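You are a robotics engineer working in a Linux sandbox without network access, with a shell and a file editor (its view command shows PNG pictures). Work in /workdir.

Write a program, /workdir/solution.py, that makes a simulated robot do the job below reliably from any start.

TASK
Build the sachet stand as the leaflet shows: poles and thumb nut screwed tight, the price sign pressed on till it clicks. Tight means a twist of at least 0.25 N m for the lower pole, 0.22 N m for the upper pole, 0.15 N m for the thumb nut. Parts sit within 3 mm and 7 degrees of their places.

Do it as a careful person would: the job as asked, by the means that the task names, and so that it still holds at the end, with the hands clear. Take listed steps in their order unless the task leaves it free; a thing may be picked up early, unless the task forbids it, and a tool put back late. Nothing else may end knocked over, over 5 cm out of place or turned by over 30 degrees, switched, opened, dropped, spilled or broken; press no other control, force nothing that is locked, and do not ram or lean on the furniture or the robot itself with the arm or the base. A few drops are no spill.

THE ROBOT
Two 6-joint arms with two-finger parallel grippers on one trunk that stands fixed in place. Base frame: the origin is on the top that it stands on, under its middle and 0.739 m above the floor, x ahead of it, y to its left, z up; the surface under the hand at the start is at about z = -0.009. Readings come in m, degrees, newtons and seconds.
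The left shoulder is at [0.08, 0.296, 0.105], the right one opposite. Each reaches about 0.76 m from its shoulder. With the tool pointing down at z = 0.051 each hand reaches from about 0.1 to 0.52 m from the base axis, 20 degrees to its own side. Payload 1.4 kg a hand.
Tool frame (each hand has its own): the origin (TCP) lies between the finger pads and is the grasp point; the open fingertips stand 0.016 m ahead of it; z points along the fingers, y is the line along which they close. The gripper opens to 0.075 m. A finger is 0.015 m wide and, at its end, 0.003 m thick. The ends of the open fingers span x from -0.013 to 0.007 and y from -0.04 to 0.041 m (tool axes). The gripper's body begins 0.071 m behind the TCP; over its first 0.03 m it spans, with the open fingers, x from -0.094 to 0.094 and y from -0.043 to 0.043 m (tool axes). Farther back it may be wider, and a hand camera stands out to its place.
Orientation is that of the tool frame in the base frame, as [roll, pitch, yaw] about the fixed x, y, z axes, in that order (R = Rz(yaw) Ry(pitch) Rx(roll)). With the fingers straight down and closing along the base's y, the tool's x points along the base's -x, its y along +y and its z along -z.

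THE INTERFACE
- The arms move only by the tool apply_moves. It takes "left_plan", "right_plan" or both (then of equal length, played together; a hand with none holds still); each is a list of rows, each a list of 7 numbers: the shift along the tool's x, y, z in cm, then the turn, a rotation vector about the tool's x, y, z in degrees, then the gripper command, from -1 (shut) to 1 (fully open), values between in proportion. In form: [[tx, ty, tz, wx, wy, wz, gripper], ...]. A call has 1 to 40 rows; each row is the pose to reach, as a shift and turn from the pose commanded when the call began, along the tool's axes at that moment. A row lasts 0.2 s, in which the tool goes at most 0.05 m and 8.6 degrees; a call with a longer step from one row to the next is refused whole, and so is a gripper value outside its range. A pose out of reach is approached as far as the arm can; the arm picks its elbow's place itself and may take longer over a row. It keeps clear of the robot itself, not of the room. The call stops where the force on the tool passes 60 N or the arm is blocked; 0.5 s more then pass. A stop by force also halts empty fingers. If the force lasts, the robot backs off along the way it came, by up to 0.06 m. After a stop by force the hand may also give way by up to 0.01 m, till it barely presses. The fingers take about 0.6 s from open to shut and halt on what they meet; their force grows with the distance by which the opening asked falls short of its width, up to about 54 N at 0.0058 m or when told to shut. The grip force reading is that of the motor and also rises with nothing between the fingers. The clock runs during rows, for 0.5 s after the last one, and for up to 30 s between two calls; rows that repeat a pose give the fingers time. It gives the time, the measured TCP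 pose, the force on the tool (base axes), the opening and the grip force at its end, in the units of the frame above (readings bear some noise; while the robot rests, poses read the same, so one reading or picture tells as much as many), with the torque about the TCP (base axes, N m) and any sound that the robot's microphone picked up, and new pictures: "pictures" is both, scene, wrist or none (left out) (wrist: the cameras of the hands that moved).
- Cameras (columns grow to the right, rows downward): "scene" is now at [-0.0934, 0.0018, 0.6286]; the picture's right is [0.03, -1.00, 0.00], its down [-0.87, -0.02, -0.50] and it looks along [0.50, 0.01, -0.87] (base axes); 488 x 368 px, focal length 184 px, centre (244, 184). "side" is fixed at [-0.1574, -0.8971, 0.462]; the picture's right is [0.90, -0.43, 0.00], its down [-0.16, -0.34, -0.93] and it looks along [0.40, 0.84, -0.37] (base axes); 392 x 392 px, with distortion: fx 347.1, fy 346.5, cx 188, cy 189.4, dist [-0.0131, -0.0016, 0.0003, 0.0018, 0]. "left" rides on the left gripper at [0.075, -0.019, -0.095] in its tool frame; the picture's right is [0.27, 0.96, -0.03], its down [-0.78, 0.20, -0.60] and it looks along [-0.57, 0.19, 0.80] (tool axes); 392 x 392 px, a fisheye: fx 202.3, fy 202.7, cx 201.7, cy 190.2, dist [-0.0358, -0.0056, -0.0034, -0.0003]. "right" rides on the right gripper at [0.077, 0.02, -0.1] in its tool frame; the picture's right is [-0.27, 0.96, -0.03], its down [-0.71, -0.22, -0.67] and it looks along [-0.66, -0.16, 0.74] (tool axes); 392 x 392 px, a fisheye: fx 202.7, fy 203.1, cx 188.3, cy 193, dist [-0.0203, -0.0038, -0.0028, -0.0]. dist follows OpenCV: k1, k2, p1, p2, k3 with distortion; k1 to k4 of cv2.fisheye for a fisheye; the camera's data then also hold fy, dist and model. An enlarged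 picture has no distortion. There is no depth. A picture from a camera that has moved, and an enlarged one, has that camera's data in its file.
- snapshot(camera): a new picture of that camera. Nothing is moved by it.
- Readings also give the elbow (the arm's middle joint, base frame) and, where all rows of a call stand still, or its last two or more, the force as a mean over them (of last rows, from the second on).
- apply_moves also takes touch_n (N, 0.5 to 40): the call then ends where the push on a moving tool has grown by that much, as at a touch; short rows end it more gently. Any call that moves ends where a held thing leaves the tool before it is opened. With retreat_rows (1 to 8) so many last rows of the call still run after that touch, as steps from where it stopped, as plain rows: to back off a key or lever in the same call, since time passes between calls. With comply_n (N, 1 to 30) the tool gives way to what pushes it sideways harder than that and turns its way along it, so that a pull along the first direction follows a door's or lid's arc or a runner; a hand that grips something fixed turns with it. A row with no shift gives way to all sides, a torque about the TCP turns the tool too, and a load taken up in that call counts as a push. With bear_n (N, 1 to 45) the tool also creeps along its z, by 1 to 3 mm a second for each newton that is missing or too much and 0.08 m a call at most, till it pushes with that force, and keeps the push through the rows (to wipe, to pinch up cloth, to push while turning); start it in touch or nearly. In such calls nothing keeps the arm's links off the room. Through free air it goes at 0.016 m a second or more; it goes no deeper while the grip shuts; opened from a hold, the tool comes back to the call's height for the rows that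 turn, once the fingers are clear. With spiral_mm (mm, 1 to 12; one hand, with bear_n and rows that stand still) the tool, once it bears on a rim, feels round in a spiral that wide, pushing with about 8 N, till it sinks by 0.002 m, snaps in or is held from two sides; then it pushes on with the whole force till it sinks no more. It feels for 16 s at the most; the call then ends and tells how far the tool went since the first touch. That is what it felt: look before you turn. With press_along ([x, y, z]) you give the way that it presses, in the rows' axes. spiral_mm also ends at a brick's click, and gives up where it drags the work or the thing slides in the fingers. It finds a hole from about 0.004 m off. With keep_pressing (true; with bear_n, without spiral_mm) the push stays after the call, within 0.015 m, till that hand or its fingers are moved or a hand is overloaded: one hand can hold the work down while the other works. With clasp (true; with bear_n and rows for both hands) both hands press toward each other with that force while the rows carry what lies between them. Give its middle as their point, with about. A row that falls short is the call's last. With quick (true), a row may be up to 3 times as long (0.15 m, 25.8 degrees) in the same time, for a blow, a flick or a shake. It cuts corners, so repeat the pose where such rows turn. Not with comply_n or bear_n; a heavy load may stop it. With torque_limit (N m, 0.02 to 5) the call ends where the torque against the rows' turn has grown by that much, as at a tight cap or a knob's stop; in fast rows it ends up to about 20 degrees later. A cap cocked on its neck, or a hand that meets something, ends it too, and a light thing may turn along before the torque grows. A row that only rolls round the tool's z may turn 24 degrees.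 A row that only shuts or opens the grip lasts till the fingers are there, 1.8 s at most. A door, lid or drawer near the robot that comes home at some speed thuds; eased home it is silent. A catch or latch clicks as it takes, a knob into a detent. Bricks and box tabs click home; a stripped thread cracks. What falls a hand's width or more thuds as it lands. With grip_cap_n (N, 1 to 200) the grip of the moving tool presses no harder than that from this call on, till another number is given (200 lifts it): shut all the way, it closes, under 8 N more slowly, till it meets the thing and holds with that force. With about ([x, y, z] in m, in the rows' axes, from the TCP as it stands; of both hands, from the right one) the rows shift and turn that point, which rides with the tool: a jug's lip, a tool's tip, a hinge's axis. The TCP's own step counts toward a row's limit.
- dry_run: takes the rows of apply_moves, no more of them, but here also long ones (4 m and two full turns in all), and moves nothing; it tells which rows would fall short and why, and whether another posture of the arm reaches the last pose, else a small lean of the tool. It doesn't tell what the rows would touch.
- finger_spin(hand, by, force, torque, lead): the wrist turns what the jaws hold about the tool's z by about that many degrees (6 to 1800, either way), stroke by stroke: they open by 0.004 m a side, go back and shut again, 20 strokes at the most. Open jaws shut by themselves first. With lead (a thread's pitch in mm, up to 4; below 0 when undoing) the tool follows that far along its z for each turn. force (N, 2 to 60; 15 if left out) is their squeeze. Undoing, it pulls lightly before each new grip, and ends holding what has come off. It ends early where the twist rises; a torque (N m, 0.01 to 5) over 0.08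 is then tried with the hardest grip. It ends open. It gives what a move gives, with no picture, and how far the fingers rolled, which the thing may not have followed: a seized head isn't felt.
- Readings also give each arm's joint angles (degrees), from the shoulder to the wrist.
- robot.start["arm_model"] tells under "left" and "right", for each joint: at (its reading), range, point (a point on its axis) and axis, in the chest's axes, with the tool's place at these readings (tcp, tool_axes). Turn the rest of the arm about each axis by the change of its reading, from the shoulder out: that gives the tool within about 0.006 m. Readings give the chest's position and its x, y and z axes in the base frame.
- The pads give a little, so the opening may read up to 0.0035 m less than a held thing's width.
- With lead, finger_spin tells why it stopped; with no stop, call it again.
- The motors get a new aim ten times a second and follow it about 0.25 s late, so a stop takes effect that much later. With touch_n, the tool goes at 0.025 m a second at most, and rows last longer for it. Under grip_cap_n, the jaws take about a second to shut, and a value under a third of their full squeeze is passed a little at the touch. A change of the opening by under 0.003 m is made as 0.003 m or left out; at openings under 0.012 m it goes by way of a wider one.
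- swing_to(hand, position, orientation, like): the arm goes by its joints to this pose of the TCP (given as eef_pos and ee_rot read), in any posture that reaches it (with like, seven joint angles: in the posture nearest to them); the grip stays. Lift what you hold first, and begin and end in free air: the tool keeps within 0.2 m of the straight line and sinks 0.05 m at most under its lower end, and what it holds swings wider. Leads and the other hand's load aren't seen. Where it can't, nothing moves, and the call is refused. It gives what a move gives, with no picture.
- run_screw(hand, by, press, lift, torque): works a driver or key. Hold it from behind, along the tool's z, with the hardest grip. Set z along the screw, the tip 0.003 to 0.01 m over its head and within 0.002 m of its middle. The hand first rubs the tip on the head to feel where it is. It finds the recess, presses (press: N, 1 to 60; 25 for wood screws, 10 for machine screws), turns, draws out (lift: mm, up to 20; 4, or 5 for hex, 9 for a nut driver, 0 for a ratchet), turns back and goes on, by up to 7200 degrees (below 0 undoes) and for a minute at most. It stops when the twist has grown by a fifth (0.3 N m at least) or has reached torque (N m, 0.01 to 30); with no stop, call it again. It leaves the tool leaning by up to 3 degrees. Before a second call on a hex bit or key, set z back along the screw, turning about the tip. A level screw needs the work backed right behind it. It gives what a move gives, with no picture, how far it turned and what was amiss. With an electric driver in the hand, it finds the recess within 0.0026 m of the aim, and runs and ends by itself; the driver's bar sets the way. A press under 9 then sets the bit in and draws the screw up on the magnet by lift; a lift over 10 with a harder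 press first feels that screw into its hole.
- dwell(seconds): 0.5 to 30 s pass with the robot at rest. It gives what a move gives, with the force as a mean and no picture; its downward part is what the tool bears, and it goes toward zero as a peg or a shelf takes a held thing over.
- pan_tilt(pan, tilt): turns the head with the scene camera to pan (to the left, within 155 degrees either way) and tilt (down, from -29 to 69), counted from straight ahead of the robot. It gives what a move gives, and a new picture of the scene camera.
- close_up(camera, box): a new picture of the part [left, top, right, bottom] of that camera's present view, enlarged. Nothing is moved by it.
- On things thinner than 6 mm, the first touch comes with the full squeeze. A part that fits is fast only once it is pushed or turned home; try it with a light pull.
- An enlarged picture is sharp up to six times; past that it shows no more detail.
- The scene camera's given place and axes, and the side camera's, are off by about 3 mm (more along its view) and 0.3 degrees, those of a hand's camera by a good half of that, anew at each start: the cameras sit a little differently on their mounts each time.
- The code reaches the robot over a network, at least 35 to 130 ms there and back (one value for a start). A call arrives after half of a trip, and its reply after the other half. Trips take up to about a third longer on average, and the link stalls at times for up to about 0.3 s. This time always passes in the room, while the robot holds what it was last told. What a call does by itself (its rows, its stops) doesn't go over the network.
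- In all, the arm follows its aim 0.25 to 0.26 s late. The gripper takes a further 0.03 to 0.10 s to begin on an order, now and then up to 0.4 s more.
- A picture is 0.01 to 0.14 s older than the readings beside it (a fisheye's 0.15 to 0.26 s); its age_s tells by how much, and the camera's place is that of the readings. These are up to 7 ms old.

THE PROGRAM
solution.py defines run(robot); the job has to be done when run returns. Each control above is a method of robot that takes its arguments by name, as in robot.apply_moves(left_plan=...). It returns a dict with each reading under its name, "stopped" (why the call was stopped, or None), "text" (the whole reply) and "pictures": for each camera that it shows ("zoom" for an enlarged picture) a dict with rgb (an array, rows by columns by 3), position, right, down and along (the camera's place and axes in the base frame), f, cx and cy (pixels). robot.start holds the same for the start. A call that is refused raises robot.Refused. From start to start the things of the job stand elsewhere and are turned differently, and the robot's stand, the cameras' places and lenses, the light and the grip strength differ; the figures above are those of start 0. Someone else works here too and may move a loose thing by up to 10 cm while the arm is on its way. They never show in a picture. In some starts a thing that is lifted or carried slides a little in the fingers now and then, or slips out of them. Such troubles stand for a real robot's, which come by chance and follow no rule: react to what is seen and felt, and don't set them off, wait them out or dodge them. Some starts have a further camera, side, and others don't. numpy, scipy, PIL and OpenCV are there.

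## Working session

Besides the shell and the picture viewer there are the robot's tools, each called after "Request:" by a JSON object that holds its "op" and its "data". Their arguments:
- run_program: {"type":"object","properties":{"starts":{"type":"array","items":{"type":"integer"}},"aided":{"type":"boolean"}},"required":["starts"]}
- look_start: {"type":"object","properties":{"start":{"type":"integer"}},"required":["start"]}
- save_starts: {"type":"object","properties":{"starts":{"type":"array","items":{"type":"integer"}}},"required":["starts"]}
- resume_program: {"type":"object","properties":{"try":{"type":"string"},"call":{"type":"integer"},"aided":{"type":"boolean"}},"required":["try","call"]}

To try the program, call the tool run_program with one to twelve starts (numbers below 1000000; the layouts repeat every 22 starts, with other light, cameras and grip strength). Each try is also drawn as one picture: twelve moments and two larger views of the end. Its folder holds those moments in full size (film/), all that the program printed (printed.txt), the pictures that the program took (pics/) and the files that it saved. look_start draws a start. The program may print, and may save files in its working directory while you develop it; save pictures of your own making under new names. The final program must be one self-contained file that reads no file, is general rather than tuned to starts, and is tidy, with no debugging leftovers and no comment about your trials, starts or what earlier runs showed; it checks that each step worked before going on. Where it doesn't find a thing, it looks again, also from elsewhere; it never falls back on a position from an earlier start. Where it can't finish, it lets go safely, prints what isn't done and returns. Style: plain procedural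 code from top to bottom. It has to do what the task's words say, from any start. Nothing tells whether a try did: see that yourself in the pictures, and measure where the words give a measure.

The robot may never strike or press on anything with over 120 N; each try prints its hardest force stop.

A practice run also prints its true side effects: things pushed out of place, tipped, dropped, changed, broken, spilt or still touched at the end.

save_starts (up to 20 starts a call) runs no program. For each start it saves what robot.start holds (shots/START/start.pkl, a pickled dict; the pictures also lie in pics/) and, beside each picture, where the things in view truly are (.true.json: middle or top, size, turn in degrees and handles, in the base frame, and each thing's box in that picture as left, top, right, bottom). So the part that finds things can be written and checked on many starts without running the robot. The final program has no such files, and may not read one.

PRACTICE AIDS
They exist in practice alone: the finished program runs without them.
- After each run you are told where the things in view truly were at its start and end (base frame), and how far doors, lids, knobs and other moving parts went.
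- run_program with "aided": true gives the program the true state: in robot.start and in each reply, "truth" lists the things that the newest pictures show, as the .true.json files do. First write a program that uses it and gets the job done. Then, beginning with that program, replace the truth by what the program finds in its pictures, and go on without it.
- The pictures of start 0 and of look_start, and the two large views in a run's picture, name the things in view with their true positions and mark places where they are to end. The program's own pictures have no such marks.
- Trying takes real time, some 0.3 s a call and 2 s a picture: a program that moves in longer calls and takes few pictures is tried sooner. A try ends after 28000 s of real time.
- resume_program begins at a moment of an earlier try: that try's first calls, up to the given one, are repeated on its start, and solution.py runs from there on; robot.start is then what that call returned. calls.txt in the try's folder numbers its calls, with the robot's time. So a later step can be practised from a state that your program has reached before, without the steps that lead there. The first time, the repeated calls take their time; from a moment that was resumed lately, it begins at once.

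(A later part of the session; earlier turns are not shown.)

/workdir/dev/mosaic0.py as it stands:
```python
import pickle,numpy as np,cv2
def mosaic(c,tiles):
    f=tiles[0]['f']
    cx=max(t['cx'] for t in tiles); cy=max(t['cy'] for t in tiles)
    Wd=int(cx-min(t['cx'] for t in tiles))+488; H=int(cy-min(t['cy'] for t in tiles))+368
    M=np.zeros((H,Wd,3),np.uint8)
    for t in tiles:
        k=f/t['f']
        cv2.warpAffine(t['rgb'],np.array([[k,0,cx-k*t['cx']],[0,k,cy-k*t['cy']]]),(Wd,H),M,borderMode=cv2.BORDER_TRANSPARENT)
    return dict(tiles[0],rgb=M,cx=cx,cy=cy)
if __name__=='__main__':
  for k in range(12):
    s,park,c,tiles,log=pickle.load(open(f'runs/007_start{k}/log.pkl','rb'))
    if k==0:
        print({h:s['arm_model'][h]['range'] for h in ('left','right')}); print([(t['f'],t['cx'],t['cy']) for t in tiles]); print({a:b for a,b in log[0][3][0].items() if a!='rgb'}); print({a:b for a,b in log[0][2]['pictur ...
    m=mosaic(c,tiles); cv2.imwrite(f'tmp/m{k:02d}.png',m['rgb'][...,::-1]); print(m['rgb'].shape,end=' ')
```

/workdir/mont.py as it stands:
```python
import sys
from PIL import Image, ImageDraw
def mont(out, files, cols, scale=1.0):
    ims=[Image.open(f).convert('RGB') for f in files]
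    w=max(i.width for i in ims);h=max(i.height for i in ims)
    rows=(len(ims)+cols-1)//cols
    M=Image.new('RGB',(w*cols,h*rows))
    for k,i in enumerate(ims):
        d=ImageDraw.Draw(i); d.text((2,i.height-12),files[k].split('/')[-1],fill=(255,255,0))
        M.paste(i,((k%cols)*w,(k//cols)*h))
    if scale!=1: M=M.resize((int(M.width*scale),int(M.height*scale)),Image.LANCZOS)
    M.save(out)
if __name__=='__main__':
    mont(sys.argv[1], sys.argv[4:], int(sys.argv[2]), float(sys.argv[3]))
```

Request:
{"op": "run_program", "data": {"starts": [141,56,57,58,59,60,61,62,63,64,65,132]}}

```text
start 141: the program ran to its end; ended at 1840 s after 1021 calls; force stops 0; side effects: none; picture: runs/034_start141/film.png
truly, at the start (base frame, m): stand foot middle [0.338, -0.039, 0.014], turned 92.0 degrees; collar middle [0.108, -0.189, 0.0], turned 176.0 degrees; slotted hub middle [0.234, -0.133, 0.004], turned -2.0 degrees; hook arm middle [0.298, 0.354, 0.006], turned -6.0 degrees; hook arm middle [0.167, -0.038, 0.006], turned -26.0 degrees; hook arm middle [0.23, 0.027, 0.006], turned -85.0 degrees; hook arm middle [0.382, 0.196, 0.006], turned -65.0 degrees; hook arm middle [0.002, -0.167, 0.006], turned -16.0 degrees; hook arm middle [0.209, 0.19, 0.006], turned -69.0 degrees; hub cover middle [0.22, -0.286, -0.002], turned 66.0 degrees; lower pole middle [0.298, 0.24, 0.006], turned -172.0 degrees; upper pole middle [0.324, -0.147, 0.054], turned -101.0 degrees; thumb nut middle [0.169, 0.072, 0.0], turned -88.0 degrees; price sign middle [0.425, 0.253, 0.009], turned -81.0 degrees; rosette middle [0.33, -0.393, 0.002], turned -65.0 degrees; rosette middle [0.343, -0.474, 0.002], turned -77.0 degrees
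truly, at the end (base frame, m): stand foot middle [0.338, -0.04, 0.014], turned 87.0 degrees; collar middle [0.337, -0.04, 0.018], turned 166.0 degrees; slotted hub middle [0.338, -0.04, 0.175], turned -2.0 degrees; hook arm middle [0.288, -0.038, 0.18], turned 178.0 degrees; hook arm middle [0.365, 0.002, 0.18], turned 58.0 degrees; hook arm middle [0.362, -0.084, 0.18], turned -62.0 degrees; hook arm middle [0.388, -0.042, 0.18], turned -2.0 degrees; hook arm middle [0.315, 0.004, 0.18], turned 118.0 degrees; hook arm middle [0.312, -0.083, 0.18], turned -122.0 degrees; hub cover middle [0.338, -0.041, 0.189], turned 180.0 degrees; lower pole middle [0.338, -0.04, 0.064], turned 150.0 degrees; upper pole middle [0.338, -0.04, 0.155], turned -75.0 degrees; thumb nut middle [0.338, -0.04, 0.2], turned 121.0 degrees; price sign middle [0.338, -0.04, 0.222], turned -111.0 degrees; rosette middle [0.33, -0.393, 0.002], turned -65.0 degrees; rosette middle [0.252, -0.454, 0.002], turned -39.0 degrees
s collar 72 1; The sachet stand is built.
calls 1021 real s 2559

start 56: the program ran to its end; ended at 1921 s after 1048 calls; force stops 0; side effects: none; picture: runs/034_start56/film.png
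truly, at the start (base frame, m): stand foot middle [0.206, -0.045, 0.014], turned -162.0 degrees; collar middle [0.396, -0.343, 0.001], turned -142.0 degrees; slotted hub middle [0.154, -0.222, 0.005], turned 143.0 degrees; hook arm middle [0.345, 0.362, 0.007], turned -125.0 degrees; hook arm middle [0.423, -0.07, 0.007], turned 110.0 degrees; hook arm middle [0.34, 0.094, 0.007], turned -86.0 degrees; hook arm middle [0.322, 0.232, 0.007], turned -116.0 degrees; hook arm middle [0.221, 0.196, 0.007], turned 76.0 degrees; hook arm middle [0.278, 0.144, 0.007], turned -48.0 degrees; hub cover middle [0.377, 0.021, -0.002], turned -42.0 degrees; lower pole middle [0.227, -0.279, 0.006], turned 104.0 degrees; upper pole middle [0.272, -0.187, 0.055], turned -86.0 degrees; thumb nut middle [0.431, -0.283, 0.0], turned 78.0 degrees; price sign middle [0.464, 0.184, 0.01], turned 87.0 degrees; rosette middle [0.33, -0.366, 0.003], turned -43.0 degrees; plug-in bulb middle [0.277, -0.351, 0.004], turned -76.0 degrees
truly, at the end (base frame, m): stand foot middle [0.202, -0.057, 0.014], turned 158.0 degrees; collar middle [0.202, -0.057, 0.018], turned -144.0 degrees; slotted hub middle [0.202, -0.057, 0.175], turned 79.0 degrees; hook arm middle [0.249, -0.041, 0.18], turned 18.0 degrees; hook arm middle [0.239, -0.09, 0.18], turned -41.0 degrees; hook arm middle [0.211, -0.008, 0.18], turned 79.0 degrees; hook arm middle [0.164, -0.024, 0.18], turned 139.0 degrees; hook arm middle [0.192, -0.105, 0.18], turned -101.0 degrees; hook arm middle [0.154, -0.072, 0.18], turned -162.0 degrees; hub cover middle [0.202, -0.057, 0.189], turned -66.0 degrees; lower pole middle [0.202, -0.057, 0.065], turned 49.0 degrees; upper pole middle [0.202, -0.057, 0.155], turned 95.0 degrees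; thumb nut middle [0.202, -0.057, 0.2], turned 83.0 degrees; price sign middle [0.202, -0.057, 0.222], turned 176.0 degrees; plug-in bulb middle [0.277, -0.351, 0.004], turned -76.0 degrees; plug-in bulb middle [0.232, -0.354, 0.004], turned -100.0 degrees
The sachet stand is built.
calls 1048 real s 2580

start 57: the program ran to its end; ended at 1995 s after 1065 calls; force stops 0; side effects: none; picture: runs/034_start57/film.png
truly, at the start (base frame, m): stand foot middle [0.331, 0.016, 0.012], turned -103.0 degrees; collar middle [0.229, 0.26, -0.002], turned 0.0 degrees; slotted hub middle [0.211, 0.022, 0.002], turned -179.0 degrees; hook arm middle [0.435, 0.089, 0.004], turned -106.0 degrees; hook arm middle [0.346, 0.172, 0.004], turned -38.0 degrees; hook arm middle [0.196, -0.089, 0.004], turned 161.0 degrees; hook arm middle [0.353, 0.322, 0.004], turned 0.0 degrees; hook arm middle [0.373, 0.414, 0.004], turned 22.0 degrees; hook arm middle [0.426, 0.182, 0.004], turned 14.0 degrees; hub cover middle [0.367, -0.23, -0.005], turned -3.0 degrees; lower pole middle [0.276, -0.22, 0.004], turned -99.0 degrees; upper pole middle [0.343, -0.113, 0.054], turned -84.0 degrees; thumb nut middle [0.083, -0.102, -0.003], turned 150.0 degrees; price sign middle [0.111, 0.073, 0.008], turned 60.0 degrees; rosette middle [0.316, -0.353, 0.0], turned -44.0 degrees; rosette middle [0.438, -0.403, 0.0], turned -62.0 degrees
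truly, at the end (base frame, m): stand foot middle [0.331, 0.017, 0.012], turned -107.0 degrees; collar middle [0.331, 0.018, 0.016], turned -77.0 degrees; slotted hub middle [0.332, 0.017, 0.181], turned 152.0 degrees; hook arm middle [0.376, 0.045, 0.187], turned 32.0 degrees; hook arm middle [0.287, -0.011, 0.187], turned -148.0 degrees; hook arm middle [0.378, -0.008, 0.187], turned -28.0 degrees; hook arm middle [0.285, 0.041, 0.187], turned 152.0 degrees; hook arm middle [0.33, 0.069, 0.187], turned 92.0 degrees; hook arm middle [0.333, -0.035, 0.187], turned -88.0 degrees; hub cover middle [0.331, 0.017, 0.197], turned -3.0 degrees; lower pole middle [0.331, 0.017, 0.065], turned -67.0 degrees; upper pole middle [0.331, 0.017, 0.16], turned 36.0 degrees; thumb nut middle [0.331, 0.017, 0.207], turned -4.0 degrees; price sign middle [0.331, 0.017, 0.23], turned 138.0 degrees; plug-in bulb middle [0.253, -0.36, 0.001], turned -83.0 degrees; rosette middle [0.316, -0.353, 0.0], turned -44.0 degrees
The sachet stand is built.
calls 1065 real s 2827

start 58: the program ran to its end; ended at 2032 s after 1173 calls; force stops 0; side effects: none; picture: runs/034_start58/film.png
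truly, at the start (base frame, m): stand foot middle [0.349, 0.039, 0.016], turned -72.0 degrees; collar middle [0.218, -0.136, 0.001], turned 100.0 degrees; slotted hub middle [0.382, -0.2, 0.005], turned -5.0 degrees; hook arm middle [0.293, 0.195, 0.008], turned -119.0 degrees; hook arm middle [0.411, -0.091, 0.008], turned 62.0 degrees; hook arm middle [0.375, 0.408, 0.008], turned -139.0 degrees; hook arm middle [0.414, 0.26, 0.008], turned -13.0 degrees; hook arm middle [0.278, -0.185, 0.008], turned 174.0 degrees; hook arm middle [0.135, 0.225, 0.008], turned -113.0 degrees; hub cover middle [0.307, -0.109, -0.002], turned -52.0 degrees; lower pole middle [0.272, 0.389, 0.007], turned 46.0 degrees; upper pole middle [0.479, -0.113, 0.062], turned -86.0 degrees; thumb nut middle [0.168, 0.015, 0.0], turned -178.0 degrees; price sign middle [0.299, 0.277, 0.011], turned -92.0 degrees; rosette middle [0.387, -0.363, 0.002], turned -53.0 degrees; rosette middle [0.464, -0.362, 0.002], turned -76.0 degrees
truly, at the end (base frame, m): stand foot middle [0.345, 0.042, 0.016], turned -81.0 degrees; collar middle [0.345, 0.042, 0.02], turned 110.0 degrees; slotted hub middle [0.345, 0.041, 0.199], turned -69.0 degrees; hook arm middle [0.401, 0.033, 0.205], turned -9.0 degrees; hook arm middle [0.365, -0.012, 0.205], turned -69.0 degrees; hook arm middle [0.289, 0.05, 0.205], turned 171.0 degrees; hook arm middle [0.325, 0.094, 0.205], turned 111.0 degrees; hook arm middle [0.309, -0.003, 0.205], turned -129.0 degrees; hook arm middle [0.381, 0.085, 0.205], turned 51.0 degrees; hub cover middle [0.345, 0.041, 0.215], turned -92.0 degrees; lower pole middle [0.345, 0.042, 0.073], turned -10.0 degrees; upper pole middle [0.345, 0.042, 0.176], turned -73.0 degrees; thumb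 nut middle [0.345, 0.042, 0.227], turned -112.0 degrees; price sign middle [0.345, 0.042, 0.252], turned -146.0 degrees; plug-in bulb middle [0.293, -0.328, 0.002], turned -88.0 degrees; plug-in bulb middle [0.25, -0.396, 0.002], turned -101.0 degrees
s cover 582 1; s hook 713 1; x cover 935; s cover 936 1; s nut 989 1; The sachet stand is built.
calls 1173 real s 2682

start 59: the program ran to its end; ended at 2454 s after 1279 calls; force stops 0; side effects: none; picture: runs/034_start59/film.png
truly, at the start (base frame, m): stand foot middle [0.368, 0.06, 0.013], turned 90.0 degrees; collar middle [0.449, 0.222, -0.002], turned 154.0 degrees; slotted hub middle [0.337, 0.452, 0.003], turned -76.0 degrees; hook arm middle [0.459, 0.382, 0.005], turned 25.0 degrees; hook arm middle [0.074, 0.105, 0.005], turned -11.0 degrees; hook arm middle [0.483, 0.312, 0.005], turned 172.0 degrees; hook arm middle [0.177, 0.045, 0.005], turned -158.0 degrees; hook arm middle [0.381, 0.271, 0.005], turned 5.0 degrees; hook arm middle [0.293, 0.377, 0.005], turned -48.0 degrees; hub cover middle [0.472, -0.204, -0.005], turned -10.0 degrees; lower pole middle [0.476, 0.097, 0.004], turned 121.0 degrees; upper pole middle [0.364, -0.094, 0.057], turned -101.0 degrees; thumb nut middle [0.275, -0.044, -0.003], turned -56.0 degrees; price sign middle [0.108, -0.032, 0.008], turned 165.0 degrees; rosette middle [0.336, -0.254, 0.0], turned -139.0 degrees; rosette middle [0.334, -0.352, 0.0], turned -132.0 degrees
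truly, at the end (base frame, m): stand foot middle [0.368, 0.06, 0.013], turned 85.0 degrees; collar middle [0.369, 0.061, 0.017], turned 105.0 degrees; slotted hub middle [0.368, 0.06, 0.191], turned 160.0 degrees; hook arm middle [0.326, 0.025, 0.197], turned -140.0 degrees; hook arm middle [0.411, 0.095, 0.197], turned 40.0 degrees; hook arm middle [0.359, 0.114, 0.197], turned 100.0 degrees; hook arm middle [0.378, 0.006, 0.197], turned -80.0 degrees; hook arm middle [0.317, 0.079, 0.197], turned 160.0 degrees; hook arm middle [0.42, 0.041, 0.197], turned -20.0 degrees; hub cover middle [0.367, 0.06, 0.207], turned -31.0 degrees; lower pole middle [0.368, 0.06, 0.068], turned -153.0 degrees; upper pole middle [0.368, 0.06, 0.168], turned 96.0 degrees; thumb nut middle [0.368, 0.06, 0.218], turned -97.0 degrees; price sign middle [0.368, 0.06, 0.242], turned -64.0 degrees; plug-in bulb middle [0.236, -0.369, 0.001], turned -80.0 degrees; rosette middle [0.334, -0.352, 0.0], turned -132.0 degrees
s lower pole 116 1; s lower pole 138 1; s hub 525 1; x hub 600; The sachet stand is built.
calls 1279 real s 3299

start 60: the program ran to its end; ended at 1925 s after 1060 calls; force stops 0; side effects: none; picture: runs/034_start60/film.png
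truly, at the start (base frame, m): stand foot middle [0.399, 0.289, 0.021], turned -167.0 degrees; collar middle [0.269, -0.061, 0.006], turned 72.0 degrees; slotted hub middle [0.366, 0.026, 0.01], turned -92.0 degrees; hook arm middle [0.24, 0.198, 0.013], turned 80.0 degrees; hook arm middle [0.454, 0.615, 0.013], turned 90.0 degrees; hook arm middle [0.329, 0.463, 0.013], turned -89.0 degrees; hook arm middle [0.258, 0.435, 0.013], turned -176.0 degrees; hook arm middle [0.059, 0.547, 0.013], turned 26.0 degrees; hook arm middle [0.097, 0.16, 0.013], turned -107.0 degrees; hub cover middle [0.185, 0.097, 0.003], turned 3.0 degrees; lower pole middle [0.51, 0.525, 0.012], turned -172.0 degrees; upper pole middle [0.365, 0.11, 0.064], turned -107.0 degrees; thumb nut middle [0.309, 0.605, 0.005], turned 5.0 degrees; price sign middle [0.228, 0.308, 0.016], turned -133.0 degrees; rosette middle [0.472, -0.325, 0.007], turned -132.0 degrees; rosette middle [0.37, -0.2, 0.007], turned -97.0 degrees
truly, at the end (base frame, m): stand foot middle [0.398, 0.289, 0.021], turned -171.0 degrees; collar middle [0.398, 0.29, 0.025], turned 123.0 degrees; slotted hub middle [0.399, 0.289, 0.195], turned -100.0 degrees; hook arm middle [0.44, 0.254, 0.201], turned -40.0 degrees; hook arm middle [0.449, 0.308, 0.201], turned 20.0 degrees; hook arm middle [0.348, 0.27, 0.201], turned -160.0 degrees; hook arm middle [0.357, 0.324, 0.201], turned 140.0 degrees; hook arm middle [0.39, 0.236, 0.201], turned -100.0 degrees; hook arm middle [0.408, 0.342, 0.201], turned 80.0 degrees; hub cover middle [0.398, 0.289, 0.211], turned 86.0 degrees; lower pole middle [0.398, 0.289, 0.075], turned -162.0 degrees; upper pole middle [0.398, 0.289, 0.173], turned -111.0 degrees; thumb nut middle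 [0.398, 0.289, 0.222], turned 174.0 degrees; price sign middle [0.398, 0.289, 0.245], turned 151.0 degrees; lantern frame middle [0.328, -0.416, 0.026], turned -81.0 degrees; plug-in bulb middle [0.203, -0.199, 0.008], turned -122.0 degrees
s nut 62 1; s hook 472 1; The sachet stand is built.
calls 1060 real s 2655

start 61: the program ran to its end; ended at 2069 s after 1056 calls; force stops 0; side effects: none; picture: runs/034_start61/film.png
truly, at the start (base frame, m): stand foot middle [0.385, 0.028, 0.012], turned -60.0 degrees; collar middle [0.374, -0.171, -0.002], turned 120.0 degrees; slotted hub middle [0.277, -0.132, 0.002], turned 3.0 degrees; hook arm middle [0.258, 0.187, 0.004], turned 106.0 degrees; hook arm middle [0.465, 0.221, 0.004], turned 133.0 degrees; hook arm middle [0.215, -0.014, 0.004], turned -145.0 degrees; hook arm middle [0.373, 0.186, 0.004], turned 41.0 degrees; hook arm middle [0.403, 0.441, 0.004], turned 144.0 degrees; hook arm middle [0.221, 0.107, 0.004], turned 17.0 degrees; hub cover middle [0.396, 0.32, -0.005], turned 111.0 degrees; lower pole middle [0.317, 0.275, 0.003], turned 139.0 degrees; upper pole middle [0.382, -0.095, 0.053], turned -116.0 degrees; thumb nut middle [0.126, -0.143, -0.003], turned -54.0 degrees; price sign middle [0.168, 0.304, 0.007], turned -114.0 degrees; rosette middle [0.333, -0.27, -0.001], turned -100.0 degrees; rosette middle [0.462, -0.34, -0.001], turned -46.0 degrees
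truly, at the end (base frame, m): stand foot middle [0.384, 0.03, 0.012], turned -68.0 degrees; collar middle [0.383, 0.03, 0.015], turned 94.0 degrees; slotted hub middle [0.384, 0.03, 0.176], turned -85.0 degrees; hook arm middle [0.342, 0.001, 0.181], turned -145.0 degrees; hook arm middle [0.379, 0.081, 0.181], turned 95.0 degrees; hook arm middle [0.337, 0.052, 0.181], turned 155.0 degrees; hook arm middle [0.43, 0.008, 0.181], turned -25.0 degrees; hook arm middle [0.388, -0.021, 0.181], turned -85.0 degrees; hook arm middle [0.425, 0.059, 0.181], turned 35.0 degrees; hub cover middle [0.384, 0.03, 0.191], turned 68.0 degrees; lower pole middle [0.384, 0.03, 0.063], turned -161.0 degrees; upper pole middle [0.384, 0.03, 0.155], turned -89.0 degrees; thumb nut middle [0.384, 0.03, 0.201], turned -33.0 degrees; price sign middle [0.384, 0.03, 0.224], turned -124.0 degrees; rosette middle [0.303, -0.37, -0.001], turned -112.0 degrees; plug-in bulb middle [0.243, -0.395, 0.0], turned -148.0 degrees
The sachet stand is built.
calls 1056 real s 2977

start 62: the program ran to its end; ended at 1962 s after 1078 calls; force stops 0; side effects: none; picture: runs/034_start62/film.png
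truly, at the start (base frame, m): stand foot middle [0.375, 0.057, 0.016], turned -8.0 degrees; collar middle [0.207, 0.075, 0.003], turned -175.0 degrees; slotted hub middle [0.244, -0.06, 0.007], turned 102.0 degrees; hook arm middle [0.379, 0.368, 0.009], turned 40.0 degrees; hook arm middle [0.236, 0.154, 0.009], turned 97.0 degrees; hook arm middle [0.318, -0.046, 0.009], turned 104.0 degrees; hook arm middle [0.221, 0.238, 0.009], turned -83.0 degrees; hook arm middle [0.171, 0.369, 0.009], turned 14.0 degrees; hook arm middle [0.359, 0.439, 0.009], turned -132.0 degrees; hub cover middle [0.506, -0.171, 0.0], turned -92.0 degrees; lower pole middle [0.326, 0.253, 0.008], turned -169.0 degrees; upper pole middle [0.372, -0.063, 0.055], turned -105.0 degrees; thumb nut middle [0.474, -0.056, 0.002], turned 9.0 degrees; price sign middle [0.31, 0.352, 0.012], turned 95.0 degrees; plug-in bulb middle [0.356, -0.29, 0.006], turned -39.0 degrees; rosette middle [0.429, -0.247, 0.005], turned -90.0 degrees
truly, at the end (base frame, m): stand foot middle [0.374, 0.066, 0.016], turned -85.0 degrees; collar middle [0.374, 0.065, 0.02], turned 109.0 degrees; slotted hub middle [0.374, 0.065, 0.173], turned 36.0 degrees; hook arm middle [0.33, 0.085, 0.178], turned 156.0 degrees; hook arm middle [0.379, 0.017, 0.178], turned -84.0 degrees; hook arm middle [0.418, 0.046, 0.178], turned -24.0 degrees; hook arm middle [0.334, 0.037, 0.178], turned -144.0 degrees; hook arm middle [0.413, 0.094, 0.178], turned 36.0 degrees; hook arm middle [0.369, 0.114, 0.178], turned 96.0 degrees; hub cover middle [0.373, 0.066, 0.187], turned 9.0 degrees; lower pole middle [0.374, 0.066, 0.065], turned -153.0 degrees; upper pole middle [0.374, 0.066, 0.153], turned 117.0 degrees; thumb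 nut middle [0.374, 0.066, 0.197], turned 86.0 degrees; price sign middle [0.374, 0.066, 0.219], turned 52.0 degrees; plug-in bulb middle [0.264, -0.273, 0.006], turned -61.0 degrees; plug-in bulb middle [0.26, -0.426, 0.006], turned -26.0 degrees
s hook 60 1; s nut 922 1; The sachet stand is built.
calls 1078 real s 2725

start 63: the program ran to its end; ended at 1848 s after 1113 calls; force stops 0; side effects: none; picture: runs/034_start63/film.png
truly, at the start (base frame, m): stand foot middle [0.36, 0.056, 0.012], turned -115.0 degrees; collar middle [0.087, -0.09, -0.002], turned 2.0 degrees; slotted hub middle [0.136, 0.066, 0.002], turned 100.0 degrees; hook arm middle [0.173, 0.187, 0.004], turned 15.0 degrees; hook arm middle [0.141, 0.341, 0.004], turned -95.0 degrees; hook arm middle [0.384, 0.461, 0.004], turned 111.0 degrees; hook arm middle [0.238, 0.269, 0.004], turned -14.0 degrees; hook arm middle [0.333, -0.197, 0.004], turned 100.0 degrees; hook arm middle [0.49, 0.262, 0.004], turned 92.0 degrees; hub cover middle [0.214, -0.21, -0.005], turned -16.0 degrees; lower pole middle [0.45, 0.297, 0.003], turned 99.0 degrees; upper pole middle [0.396, -0.094, 0.053], turned -63.0 degrees; thumb nut middle [0.447, 0.136, -0.003], turned -111.0 degrees; price sign middle [0.402, 0.288, 0.007], turned 102.0 degrees; rosette middle [0.361, -0.294, -0.001], turned -99.0 degrees; rosette middle [0.423, -0.253, -0.001], turned -91.0 degrees
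truly, at the end (base frame, m): stand foot middle [0.359, 0.057, 0.012], turned -122.0 degrees; collar middle [0.358, 0.057, 0.016], turned 83.0 degrees; slotted hub middle [0.359, 0.056, 0.178], turned 156.0 degrees; hook arm middle [0.364, 0.005, 0.183], turned -84.0 degrees; hook arm middle [0.353, 0.107, 0.183], turned 96.0 degrees; hook arm middle [0.406, 0.035, 0.183], turned -24.0 degrees; hook arm middle [0.312, 0.077, 0.183], turned 156.0 degrees; hook arm middle [0.317, 0.026, 0.183], turned -144.0 degrees; hook arm middle [0.4, 0.086, 0.183], turned 36.0 degrees; hub cover middle [0.358, 0.056, 0.193], turned 16.0 degrees; lower pole middle [0.359, 0.057, 0.064], turned -41.0 degrees; upper pole middle [0.359, 0.057, 0.157], turned 127.0 degrees; thumb nut middle [0.359, 0.057, 0.203], turned -65.0 degrees; price sign middle [0.359, 0.057, 0.226], turned 64.0 degrees; plug-in bulb middle [0.288, -0.341, 0.0], turned -148.0 degrees; rosette middle [0.291, -0.396, -0.001], turned -97.0 degrees
s hook 56 1; s collar 97 1; s hook 784 1; s hook 826 1; The sachet stand is built.
calls 1113 real s 2557

start 64: the program ran to its end; ended at 1952 s after 1100 calls; force stops 0; side effects: none; picture: runs/034_start64/film.png
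truly, at the start (base frame, m): stand foot middle [0.338, -0.052, 0.014], turned -104.0 degrees; collar middle [0.167, 0.005, -0.001], turned 117.0 degrees; slotted hub middle [0.197, -0.324, 0.003], turned -156.0 degrees; hook arm middle [0.392, 0.113, 0.006], turned 170.0 degrees; hook arm middle [0.264, 0.245, 0.006], turned -9.0 degrees; hook arm middle [0.379, 0.058, 0.006], turned -177.0 degrees; hook arm middle [0.365, 0.216, 0.006], turned -59.0 degrees; hook arm middle [0.068, 0.161, 0.006], turned 162.0 degrees; hook arm middle [0.165, 0.099, 0.006], turned -19.0 degrees; hub cover middle [0.34, -0.25, -0.004], turned -173.0 degrees; lower pole middle [0.25, -0.194, 0.005], turned -146.0 degrees; upper pole middle [0.355, -0.169, 0.058], turned -112.0 degrees; thumb nut middle [0.09, -0.131, -0.002], turned 80.0 degrees; price sign middle [0.395, 0.351, 0.009], turned -148.0 degrees; rosette middle [0.381, -0.457, 0.001], turned -144.0 degrees; rosette middle [0.292, -0.42, 0.001], turned -146.0 degrees
truly, at the end (base frame, m): stand foot middle [0.338, -0.052, 0.014], turned -107.0 degrees; collar middle [0.337, -0.051, 0.018], turned 82.0 degrees; slotted hub middle [0.338, -0.051, 0.192], turned -116.0 degrees; hook arm middle [0.368, -0.097, 0.198], turned -56.0 degrees; hook arm middle [0.314, -0.101, 0.198], turned -116.0 degrees; hook arm middle [0.307, -0.006, 0.198], turned 124.0 degrees; hook arm middle [0.393, -0.048, 0.198], turned 4.0 degrees; hook arm middle [0.283, -0.055, 0.198], turned -176.0 degrees; hook arm middle [0.362, -0.002, 0.198], turned 64.0 degrees; hub cover middle [0.338, -0.052, 0.208], turned -155.0 degrees; lower pole middle [0.338, -0.052, 0.069], turned -177.0 degrees; upper pole middle [0.338, -0.052, 0.17], turned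 179.0 degrees; thumb nut middle [0.338, -0.052, 0.219], turned -178.0 degrees; price sign middle [0.338, -0.052, 0.244], turned -96.0 degrees; rosette middle [0.292, -0.42, 0.001], turned -146.0 degrees; plug-in bulb middle [0.212, -0.438, 0.001], turned -77.0 degrees
s lower pole 101 1; s hook 772 1; The sachet stand is built.
calls 1100 real s 2657

start 65: the program ran to its end; ended at 2417 s after 1348 calls; force stops 0; side effects: none; picture: runs/034_start65/film.png
truly, at the start (base frame, m): stand foot middle [0.354, 0.086, 0.012], turned -80.0 degrees; collar middle [0.189, 0.389, -0.001], turned 95.0 degrees; slotted hub middle [0.139, -0.215, 0.003], turned 14.0 degrees; hook arm middle [0.171, 0.189, 0.005], turned -152.0 degrees; hook arm middle [0.154, 0.293, 0.005], turned -105.0 degrees; hook arm middle [0.294, 0.21, 0.005], turned -62.0 degrees; hook arm middle [0.386, 0.237, 0.005], turned -69.0 degrees; hook arm middle [0.386, 0.353, 0.005], turned -168.0 degrees; hook arm middle [0.344, 0.448, 0.005], turned 177.0 degrees; hub cover middle [0.469, -0.132, -0.004], turned -117.0 degrees; lower pole middle [0.331, 0.299, 0.004], turned 2.0 degrees; upper pole middle [0.377, -0.137, 0.052], turned -45.0 degrees; thumb nut middle [0.226, -0.177, -0.002], turned -111.0 degrees; price sign middle [0.131, 0.044, 0.008], turned 159.0 degrees; plug-in bulb middle [0.379, -0.285, 0.001], turned -90.0 degrees; rosette middle [0.426, -0.309, 0.001], turned -60.0 degrees
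truly, at the end (base frame, m): stand foot middle [0.354, 0.087, 0.012], turned -88.0 degrees; collar middle [0.353, 0.088, 0.016], turned -42.0 degrees; slotted hub middle [0.354, 0.087, 0.172], turned -15.0 degrees; hook arm middle [0.389, 0.122, 0.177], turned 45.0 degrees; hook arm middle [0.342, 0.135, 0.177], turned 105.0 degrees; hook arm middle [0.402, 0.074, 0.177], turned -15.0 degrees; hook arm middle [0.367, 0.04, 0.177], turned -75.0 degrees; hook arm middle [0.307, 0.1, 0.177], turned 165.0 degrees; hook arm middle [0.319, 0.053, 0.177], turned -135.0 degrees; hub cover middle [0.354, 0.087, 0.186], turned -127.0 degrees; lower pole middle [0.354, 0.087, 0.062], turned 39.0 degrees; upper pole middle [0.354, 0.087, 0.151], turned -156.0 degrees; thumb nut middle [0.354, 0.087, 0.196], turned 153.0 degrees; price sign middle [0.354, 0.087, 0.218], turned -129.0 degrees; plug-in bulb middle [0.233, -0.317, 0.001], turned -61.0 degrees; plug-in bulb middle [0.36, -0.37, 0.001], turned -121.0 degrees
s collar 57 1; s lower pole 145 1; x lower pole 219; x lower pole 278; s lower pole 278 1; s hook 1035 1; s nut 1138 1; The sachet stand is built.
calls 1348 real s 3255

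start 132: the program ran to its end; ended at 1908 s after 1040 calls; force stops 0; side effects: none; picture: runs/034_start132/film.png
truly, at the start (base frame, m): stand foot middle [0.367, -0.145, 0.012], turned 101.0 degrees; collar middle [0.339, 0.037, -0.002], turned -59.0 degrees; slotted hub middle [0.352, 0.192, 0.002], turned -12.0 degrees; hook arm middle [0.099, 0.002, 0.004], turned 108.0 degrees; hook arm middle [0.166, -0.24, 0.004], turned -36.0 degrees; hook arm middle [0.249, -0.004, 0.004], turned -110.0 degrees; hook arm middle [0.221, 0.103, 0.004], turned -138.0 degrees; hook arm middle [0.139, -0.024, 0.004], turned -87.0 degrees; hook arm middle [0.466, 0.037, 0.004], turned -115.0 degrees; hub cover middle [0.413, -0.403, -0.005], turned 106.0 degrees; lower pole middle [0.209, -0.133, 0.004], turned -123.0 degrees; upper pole middle [0.492, -0.244, 0.054], turned -118.0 degrees; thumb nut middle [0.262, -0.29, -0.003], turned 159.0 degrees; price sign middle [0.176, -0.353, 0.008], turned 105.0 degrees; rosette middle [0.347, -0.512, 0.0], turned -44.0 degrees; rosette middle [0.428, -0.551, 0.0], turned -125.0 degrees
truly, at the end (base frame, m): stand foot middle [0.363, -0.148, 0.012], turned 91.0 degrees; collar middle [0.362, -0.148, 0.016], turned -100.0 degrees; slotted hub middle [0.363, -0.148, 0.181], turned -130.0 degrees; hook arm middle [0.345, -0.099, 0.186], turned 110.0 degrees; hook arm middle [0.414, -0.157, 0.186], turned -10.0 degrees; hook arm middle [0.329, -0.188, 0.186], turned -130.0 degrees; hook arm middle [0.381, -0.197, 0.186], turned -70.0 degrees; hook arm middle [0.311, -0.139, 0.186], turned 170.0 degrees; hook arm middle [0.396, -0.108, 0.186], turned 50.0 degrees; hub cover middle [0.362,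 -0.148, 0.196], turned 146.0 degrees; lower pole middle [0.363, -0.148, 0.065], turned -50.0 degrees; upper pole middle [0.363, -0.148, 0.159], turned 9.0 degrees; thumb nut middle [0.363, -0.148, 0.206], turned -65.0 degrees; price sign middle [0.363, -0.148, 0.229], turned 172.0 degrees; plug-in bulb middle [0.213, -0.498, 0.001], turned -106.0 degrees; plug-in bulb middle [0.164, -0.479, 0.001], turned -46.0 degrees
s sign 58 1; s lower pole 115 1; s hook 486 1; The sachet stand is built.
calls 1040 real s 2616
```

```bash
cd /workdir && ./ev 034 | grep . | cut -c1-300; ./dv 034_start59 520 640 'PLAN|STEP|stopped|EDGE|SEARCH|SEAT' 170; ./dv 034_start65 140 300 'PLAN|STEP|stopped|EDGE|SEARCH|STUD' 170
```

```text
132: [59]S:sign [116]S:lower pole [487]S:hook [1032]snap 
141: [64]push [73]S:collar [1013]snap 
56: [1040]snap 
57: [1057]snap 
58: [583]S:cover [711]left [714]S:hook [934]left [935]X:cover [937]S:cover [990]S:nut [1165]snap 
59: [114]left [117]S:lower pole [129]push [139]S:lower pole [526]S:hub [600]X:hub [1271]snap 
60: [63]S:nut [463]push [473]S:hook [1051]snap 
61: [1048]snap 
62: [61]S:hook [923]S:nut [1070]snap 
63: [57]S:hook [98]S:collar [776]push [785]S:hook [817]push [827]S:hook [1043]left [1105]snap 
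64: [102]S:lower pole [761]push [763]push [764]push [773]S:hook [1092]snap 
65: [58]S:collar [146]S:lower pole [219]X:lower pole [278]X:lower pole [279]S:lower pole [1027]push [1036]S:hook [1139]S:nut [1340]snap 
[523] STEP upper pole True
[523] PLAN hub left -.74 False
[526] SEARCH hub
[538] PLAN hub left -.74 False
[569] EDGE hub 232.7 0 [.5 0. 239. .1 0. -88.1] 228.09851861773578
[570] EDGE hub 210.6 0 [.4 -.9 219.1 -.5 .5 -88.2] 209.17440196805484
[572] EDGE hub 210.6 1 [1.3 -.9 218.5 -.5 .5 -88.1] 208.62359873752337
[579] EDGE hub 210.6 2 [.4 .1 219.2 -.4 .4 -88.2] 209.293543781077
[581] EDGE hub 210.6 3 [.6 .3 219.2 -.7 .5 -88.] 209.25842490485218
[588] EDGE hub 210.6 4 [.6 .2 219.2 -.8 .6 -88.1] 209.25281214427096
[590] EDGE hub 210.6 5 [.3 -.1 219.2 -.8 .4 -88.] 209.26436125597476
[597] EDGE hub 210.6 6 [-.1 -1.1 219.1 -.7 .6 -88.2] 209.17918771141
[599] EDGE hub 210.6 7 [0. -.3 219. -.8 .6 -88.1] 209.04664425795704
[600] STEP hub False
[618] EDGE hub 232.7 0 [.3 -.7 237.6 0. 0. -90.6] 226.89915504448874
[619] EDGE hub 210.6 0 [1. -.2 219. -.8 .6 -90.7] 209.11399247839498
[621] EDGE hub 210.6 1 [2.3 -1.7 212.7 0. .2 -90.5] 203.12905616149413
[624] SEAT -1.3445813247258513
[632] STEP hub True
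[632] PLAN hook right -.97 [.2 -.16 -0. 1.]
[146] SEARCH lower pole
[178] STUD -1.8618107
[178] PLAN lower pole right -.57 [.24 -.08 -.01 1.]
[203] PLAN lower pole left -.98 False
[219] STEP lower pole False
[231] PLAN lower pole left -.98 False
[258] EDGE lower pole 42 0 [-4.2 2.5 35.6 .6 -.2 57.4] 37.78931661630791
[278] STEP lower pole False
[279] SEARCH lower pole
[291] STUD -11.124413
[291] PLAN lower pole left -.5 [.16 -.07 -.01 1.]
```

View /workdir/runs/034_start65/film.png

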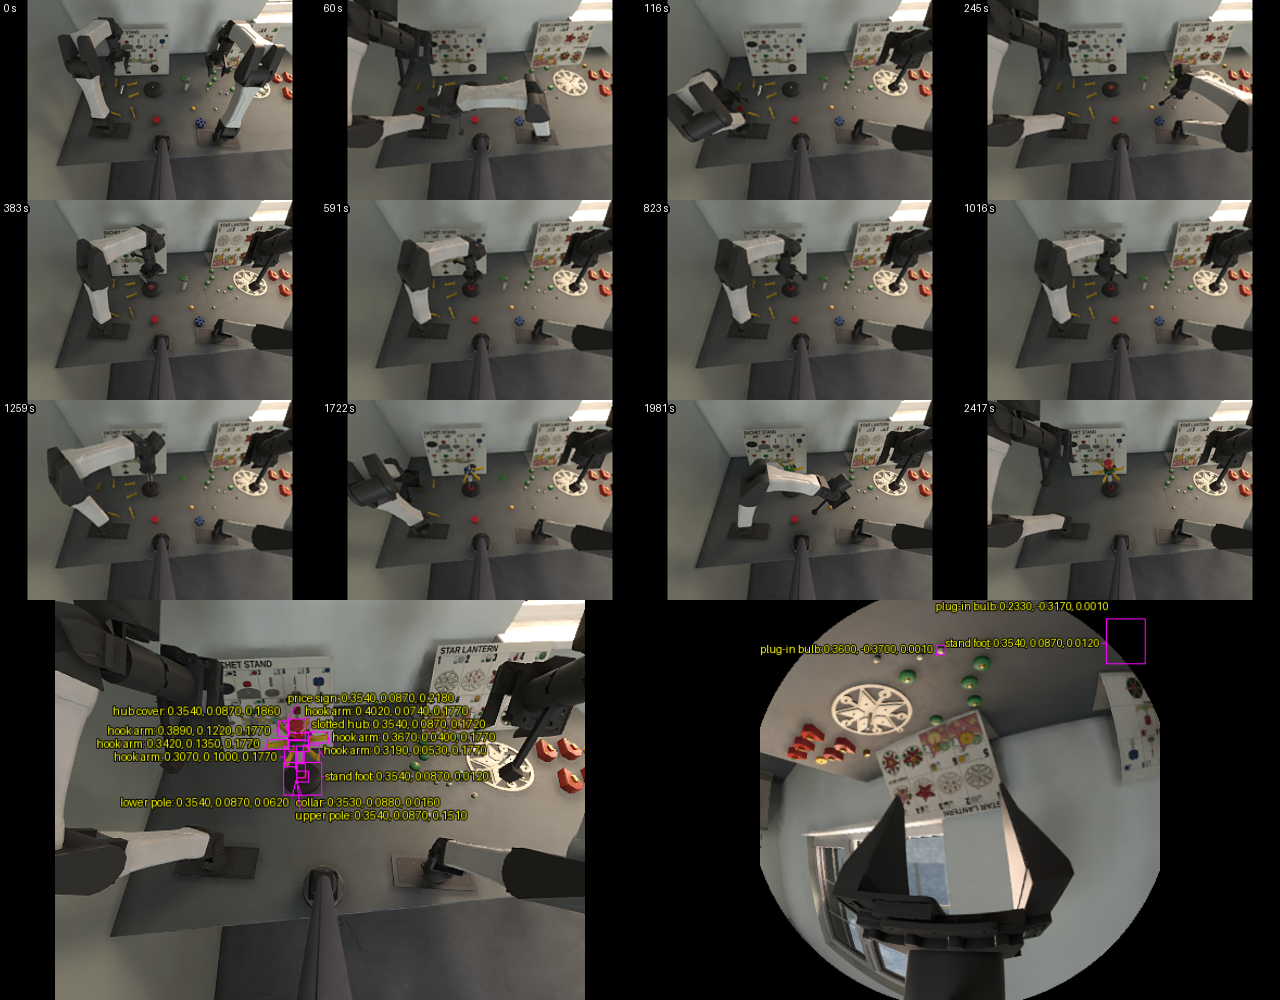

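```bash
cd /workdir && ./dv 034_start65 203 279 'fit|STEP|THREAD|TWIST|EDGE' 110 | sed 's/lower pole/LP/'
```

```text
[203] fit right LP sup .31 sh 1.00 sur 11 mm [-2.6 -4.6 -4.4] deg [-1.3 -1.8 -5.5]
[205] fit scene LP sup .53 sh 1.00 sur 31 mm [3. -7. 3.5] deg [-.6 -.4 -.4]
[206] fit scene upper pole sup .68 sh 1.00 sur 0 mm [-0. 0. -0.] deg [.1 -.1 -.3]
[207] fit scene nut sup .61 sh 1.00 sur 1 mm [-.1 .1 0.] deg [0. -.1 -.1]
[209] fit left LP sup .39 sh 1.00 sur 19 mm [-4.2 4.2 -2.1] deg [-.3 -8.1 6.]
[211] fit left LP sup .41 sh 1.00 sur 16 mm [-2. 2.3 -2.9] deg [-.2 -2.2 1.9]
[217] fit left LP sup .54 sh .72 sur 10 mm [.3 3.5 -5.5] deg [-.3 2.8 -2.7]
[219] fit left LP sup .43 sh .81 sur 17 mm [0. 2.7 -9.4] deg [-1.5 4. -3.6]
[219] STEP LP False
[220] fit left LP sup .45 sh .82 sur 11 mm [0. 1.3 -8.8] deg [-.2 3.1 -2.8]
[221] fit left LP sup .46 sh .78 sur 7 mm [-.1 .8 -7.2] deg [.1 .4 -.7]
[223] fit left LP sup .58 sh .69 sur 7 mm [-0. -.4 -4.1] deg [3.1 2.1 -1.7]
[224] fit scene LP sup .93 sh .28 sur 4 mm [-1.8 -1.1 -.3] deg [.7 .3 -.2]
[231] fit left LP sup .40 sh 1.00 sur 7 mm [-.1 5.1 -2.6] deg [-.5 .4 -.1]
[232] fit scene nut sup .63 sh 1.00 sur 1 mm [-0. .1 0.] deg [0. -0. -0.]
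[233] fit scene sign sup .83 sh 1.00 sur 2 mm [.3 .3 -.2] deg [0. .1 .4]
[235] fit left LP sup .43 sh 1.00 sur 5 mm [.4 1.8 -5.] deg [.6 -4.9 4.2]
[237] fit left LP sup .42 sh 1.00 sur 5 mm [-.9 .7 -1.6] deg [-.2 -.6 .6]
[243] fit left LP sup .50 sh .75 sur 16 mm [.1 3.6 -8.4] deg [-1.5 3.2 -2.9]
[245] fit left LP sup .46 sh .75 sur 11 mm [-.1 1.4 -8.4] deg [-.3 2.5 -2.8]
[246] fit left foot sup .45 sh 1.00 sur 1 mm [-.1 -.5 -2.7] deg [.5 -4.7 3.5]
[247] fit left collar sup .68 sh .76 sur 5 mm [.6 -.5 1.2] deg [-.2 6.3 -4.5]
[248] fit scene foot sup .51 sh 1.00 sur 1 mm [.1 -.4 .6] deg [-.2 1.6 2.1]
[249] fit scene collar sup .84 sh .92 sur 2 mm [-.3 -.4 -0.] deg [.1 .3 .2]
[251] fit left LP sup .49 sh .69 sur 3 mm [.1 -.5 -3.9] deg [1.5 -.2 -.2]
[252] fit left collar sup .72 sh .67 sur 2 mm [.1 -.7 -0.] deg [0. -.3 .4]
[253] fit scene foot sup .42 sh .42 sur 3 mm [.6 -.3 -.5] deg [.2 1.1 2.6]
[254] fit scene collar sup .79 sh .74 sur 2 mm [-.4 -.2 -.1] deg [.1 0. -0.]
[255] fit scene LP sup .80 sh .29 sur 8 mm [2.5 -.7 -3.] deg [.4 .4 -.1]
[257] fit left LP sup .52 sh .70 sur 1 mm [.1 .2 -1.4] deg [0. -.1 -.4]
[258] EDGE LP 42 0 [-4.2 2.5 35.6 .6 -.2 57.4] 37.78931661630791
[259] THREAD -1.076862562666804
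[267] fit left collar sup .77 sh .64 sur 1 mm [.5 .2 -.2] deg [.7 -1.7 1.7]
[268] fit left LP sup .14 sh 1.00 sur 4 mm [.4 1.4 -.6] deg [.3 -.4 0.]
[270] TWIST 0 True .04 h 5.6 41
[274] TWIST 1 True .01 h 4.9 41
[277] fit left LP sup .13 sh 1.00 sur 2 mm [1.2 -.5 -.1] deg [-.6 -7.7 6.5]
[278] fit left LP sup .13 sh 1.00 sur 6 mm [-1.5 1.4 -.5] deg [.7 10.1 -7.3]
[278] STEP LP False
```

```bash
cd /workdir && R=runs/034_start65; python3 mont.py tmp/a.png 5 0.62 $(for c in 0178 0203 0209 0211 0217 0219 0237 0243 0245 0257; do ls $R/fit_${c}_* | head -1; done); ./dv 034_start65 176 202 'fit|STUD' 110 | sed 's/lower pole/LP/'; ./dv 034_start65 211 217 'mv' 170; ./dv 034_start65 256 274 'mv' 170
```

```text
[178] fit right LP sup .76 sh 1.00 sur 2 mm [1.1 -1.5 -3.2] deg [.2 -.5 .1]
[178] STUD -1.8618107
[178] fit right LP sup .71 sh 1.00 sur 0 mm [-0. .2 -.7] deg [-0. -.1 -0.]
[182] fit scene LP sup .52 sh 1.00 sur 16 mm [-5. 1.4 5.4] deg [-.2 -.5 .4]
[183] fit scene upper pole sup .68 sh 1.00 sur 0 mm [-0. 0. -.1] deg [.1 -.5 -1.1]
[184] fit scene nut sup .63 sh 1.00 sur 1 mm [-.1 .1 0.] deg [0. -.2 -.2]
[186] fit right LP sup .51 sh 1.00 sur 1 mm [-1. -.7 -2.1] deg [.2 -.4 -.1]
[188] fit right LP sup .43 sh 1.00 sur 2 mm [.8 1.1 -.7] deg [-.2 0. .1]
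[193] fit right LP sup .32 sh .82 sur 1 mm [-.6 .2 .8] deg [.3 -.9 .3]
[195] fit right LP sup .31 sh .83 sur 0 mm [-.3 -.2 .2] deg [.3 -.4 .1]
[196] fit scene LP sup .31 sh .91 sur 9 mm [-.5 -1.6 -1.] deg [1.5 1.2 -.7]
```

View /workdir/tmp/a.png

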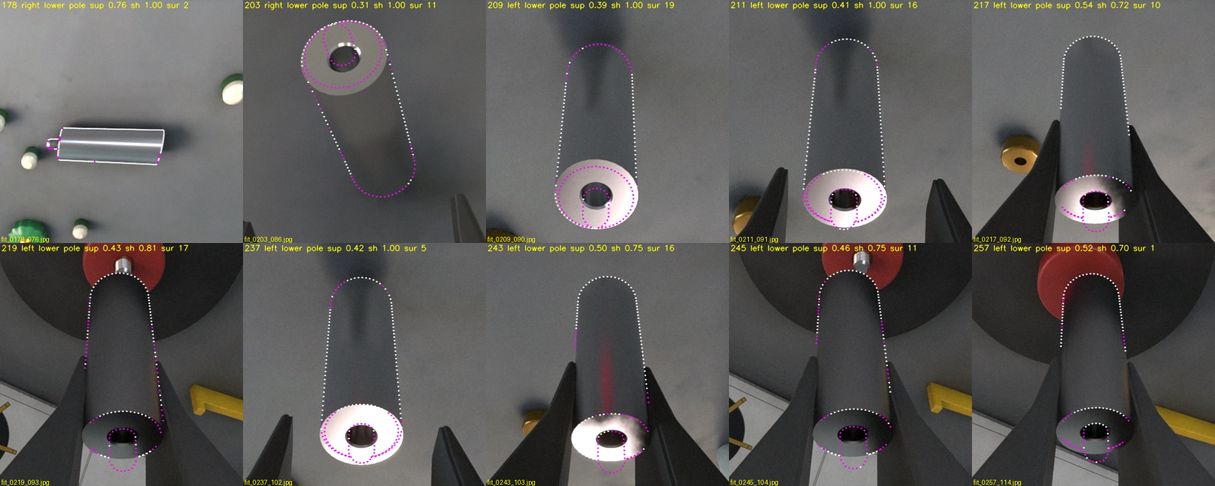

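```bash
cd /workdir && grep -h STUD runs/0{26,27,28,29,32,33,34}_*/dbg.txt 2>/dev/null | awk '{printf "%.1f ", $3}'; echo; ls runs/034_start65/pics | sed -n '1,6p'; cat runs/034_start65/pics/$(ls runs/034_start65/pics | grep zoom.*json | head -1); cat dev/pans.py | head -20
```

```text
0.0 0.0 0.0 0.0 0.0 0.0 0.0 0.0 0.0 0.0 0.0 0.0 0.0 0.0 0.0 0.0 0.0 0.0 0.0 0.0 0.0 0.0 0.0 0.0 0.0 0.0 0.0 0.0 0.0 0.0 0.0 0.0 0.0 0.0 0.0 0.0 0.0 0.0 0.0 0.0 0.0 0.0 0.0 0.0 0.0 0.0 0.0 0.0 0.0 0.0 0.0 0.0 0.0 0.0 0.0 0.0 0.0 0.0 0.0 0.0 0.0 0.0 0.0 0.0 0.0 0.0 0.0 0.0 0.0 0.0 0.0 0.0 0.0 0.0 0.0 0.0 0.0 0.0 0.0 0.0 0.0 8.3 11.8 -4.9 14.4 6.2 12.5 -11.0 -12.1 11.9 -10.5 9.9 11.8 9.1 -6.5 9.0 10.1 8.8 -9.8 -9.5 -9.4 10.0 13.3 -14.0 4.8 11.4 -12.8 -10.3 13.7 -1.8 -8.1 13.8 8.8 10.3 -10.7 -0.9 -7.6 -1.2 12.2 -12.0 8.7 -9.2 11.6 11.0 -1.9 -11.1 
000_left.json
000_left.png
000_right.json
000_right.png
000_scene.json
000_scene.png
{"position": [-0.0934, 0.0036, 0.6286], "right": [0.0536, -0.9986, 0.0], "down": [-0.8641, -0.0464, -0.5013], "along": [0.5005, 0.0269, -0.8653], "f": 828.9, "cx": 940.0, "cy": 312.0, "age_s": 0.114}import sys,time,glob,re; sys.path.insert(0,'dev')
from lib import *
from mosaic0 import mosaic
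G=load(); globals().update(G); np.set_printoptions(precision=3,suppress=True,linewidth=170)
LOG=[]; G['dbg']=lambda *a: LOG.append(a)
def pan(k):
    """set W up for panorama k (int: run 007, str: scan pickle); returns view, truth"""
    LOG.clear()
    if isinstance(k,int):
        s,park_,c,tiles,log=pickle.load(open(f'runs/007_start{k}/log.pkl','rb'))
        begin(Record(start=s))
        for a in W.arms: note_joints(a,joints_for(a.nominal,read_pose(park_,a.name))); a.opening=park_[a.name+'_grip_width']
        W.head.pose=lens_pose(tiles[0]); view=developed(W.scene,mosaic(c,tiles)); map_room(view)
        return view,park_.get('truth') or c.get('truth') or s['truth']
    n,state=pickle.load(open(k,'rb')); vars(W).update(state)
    for p in W.parts: p.kind=KINDS[p.name]; p.refuted=getattr(p,'refuted',[]); p.awry=False; p.lost=getattr(p,'lost',False)
    v=W.view; v.rgb=v.rgb.astype(np.float32)
    return v,state.get('truth')
ALL=list(range(12))+sorted(glob.glob('runs/*/scan_0011.pkl'))
```

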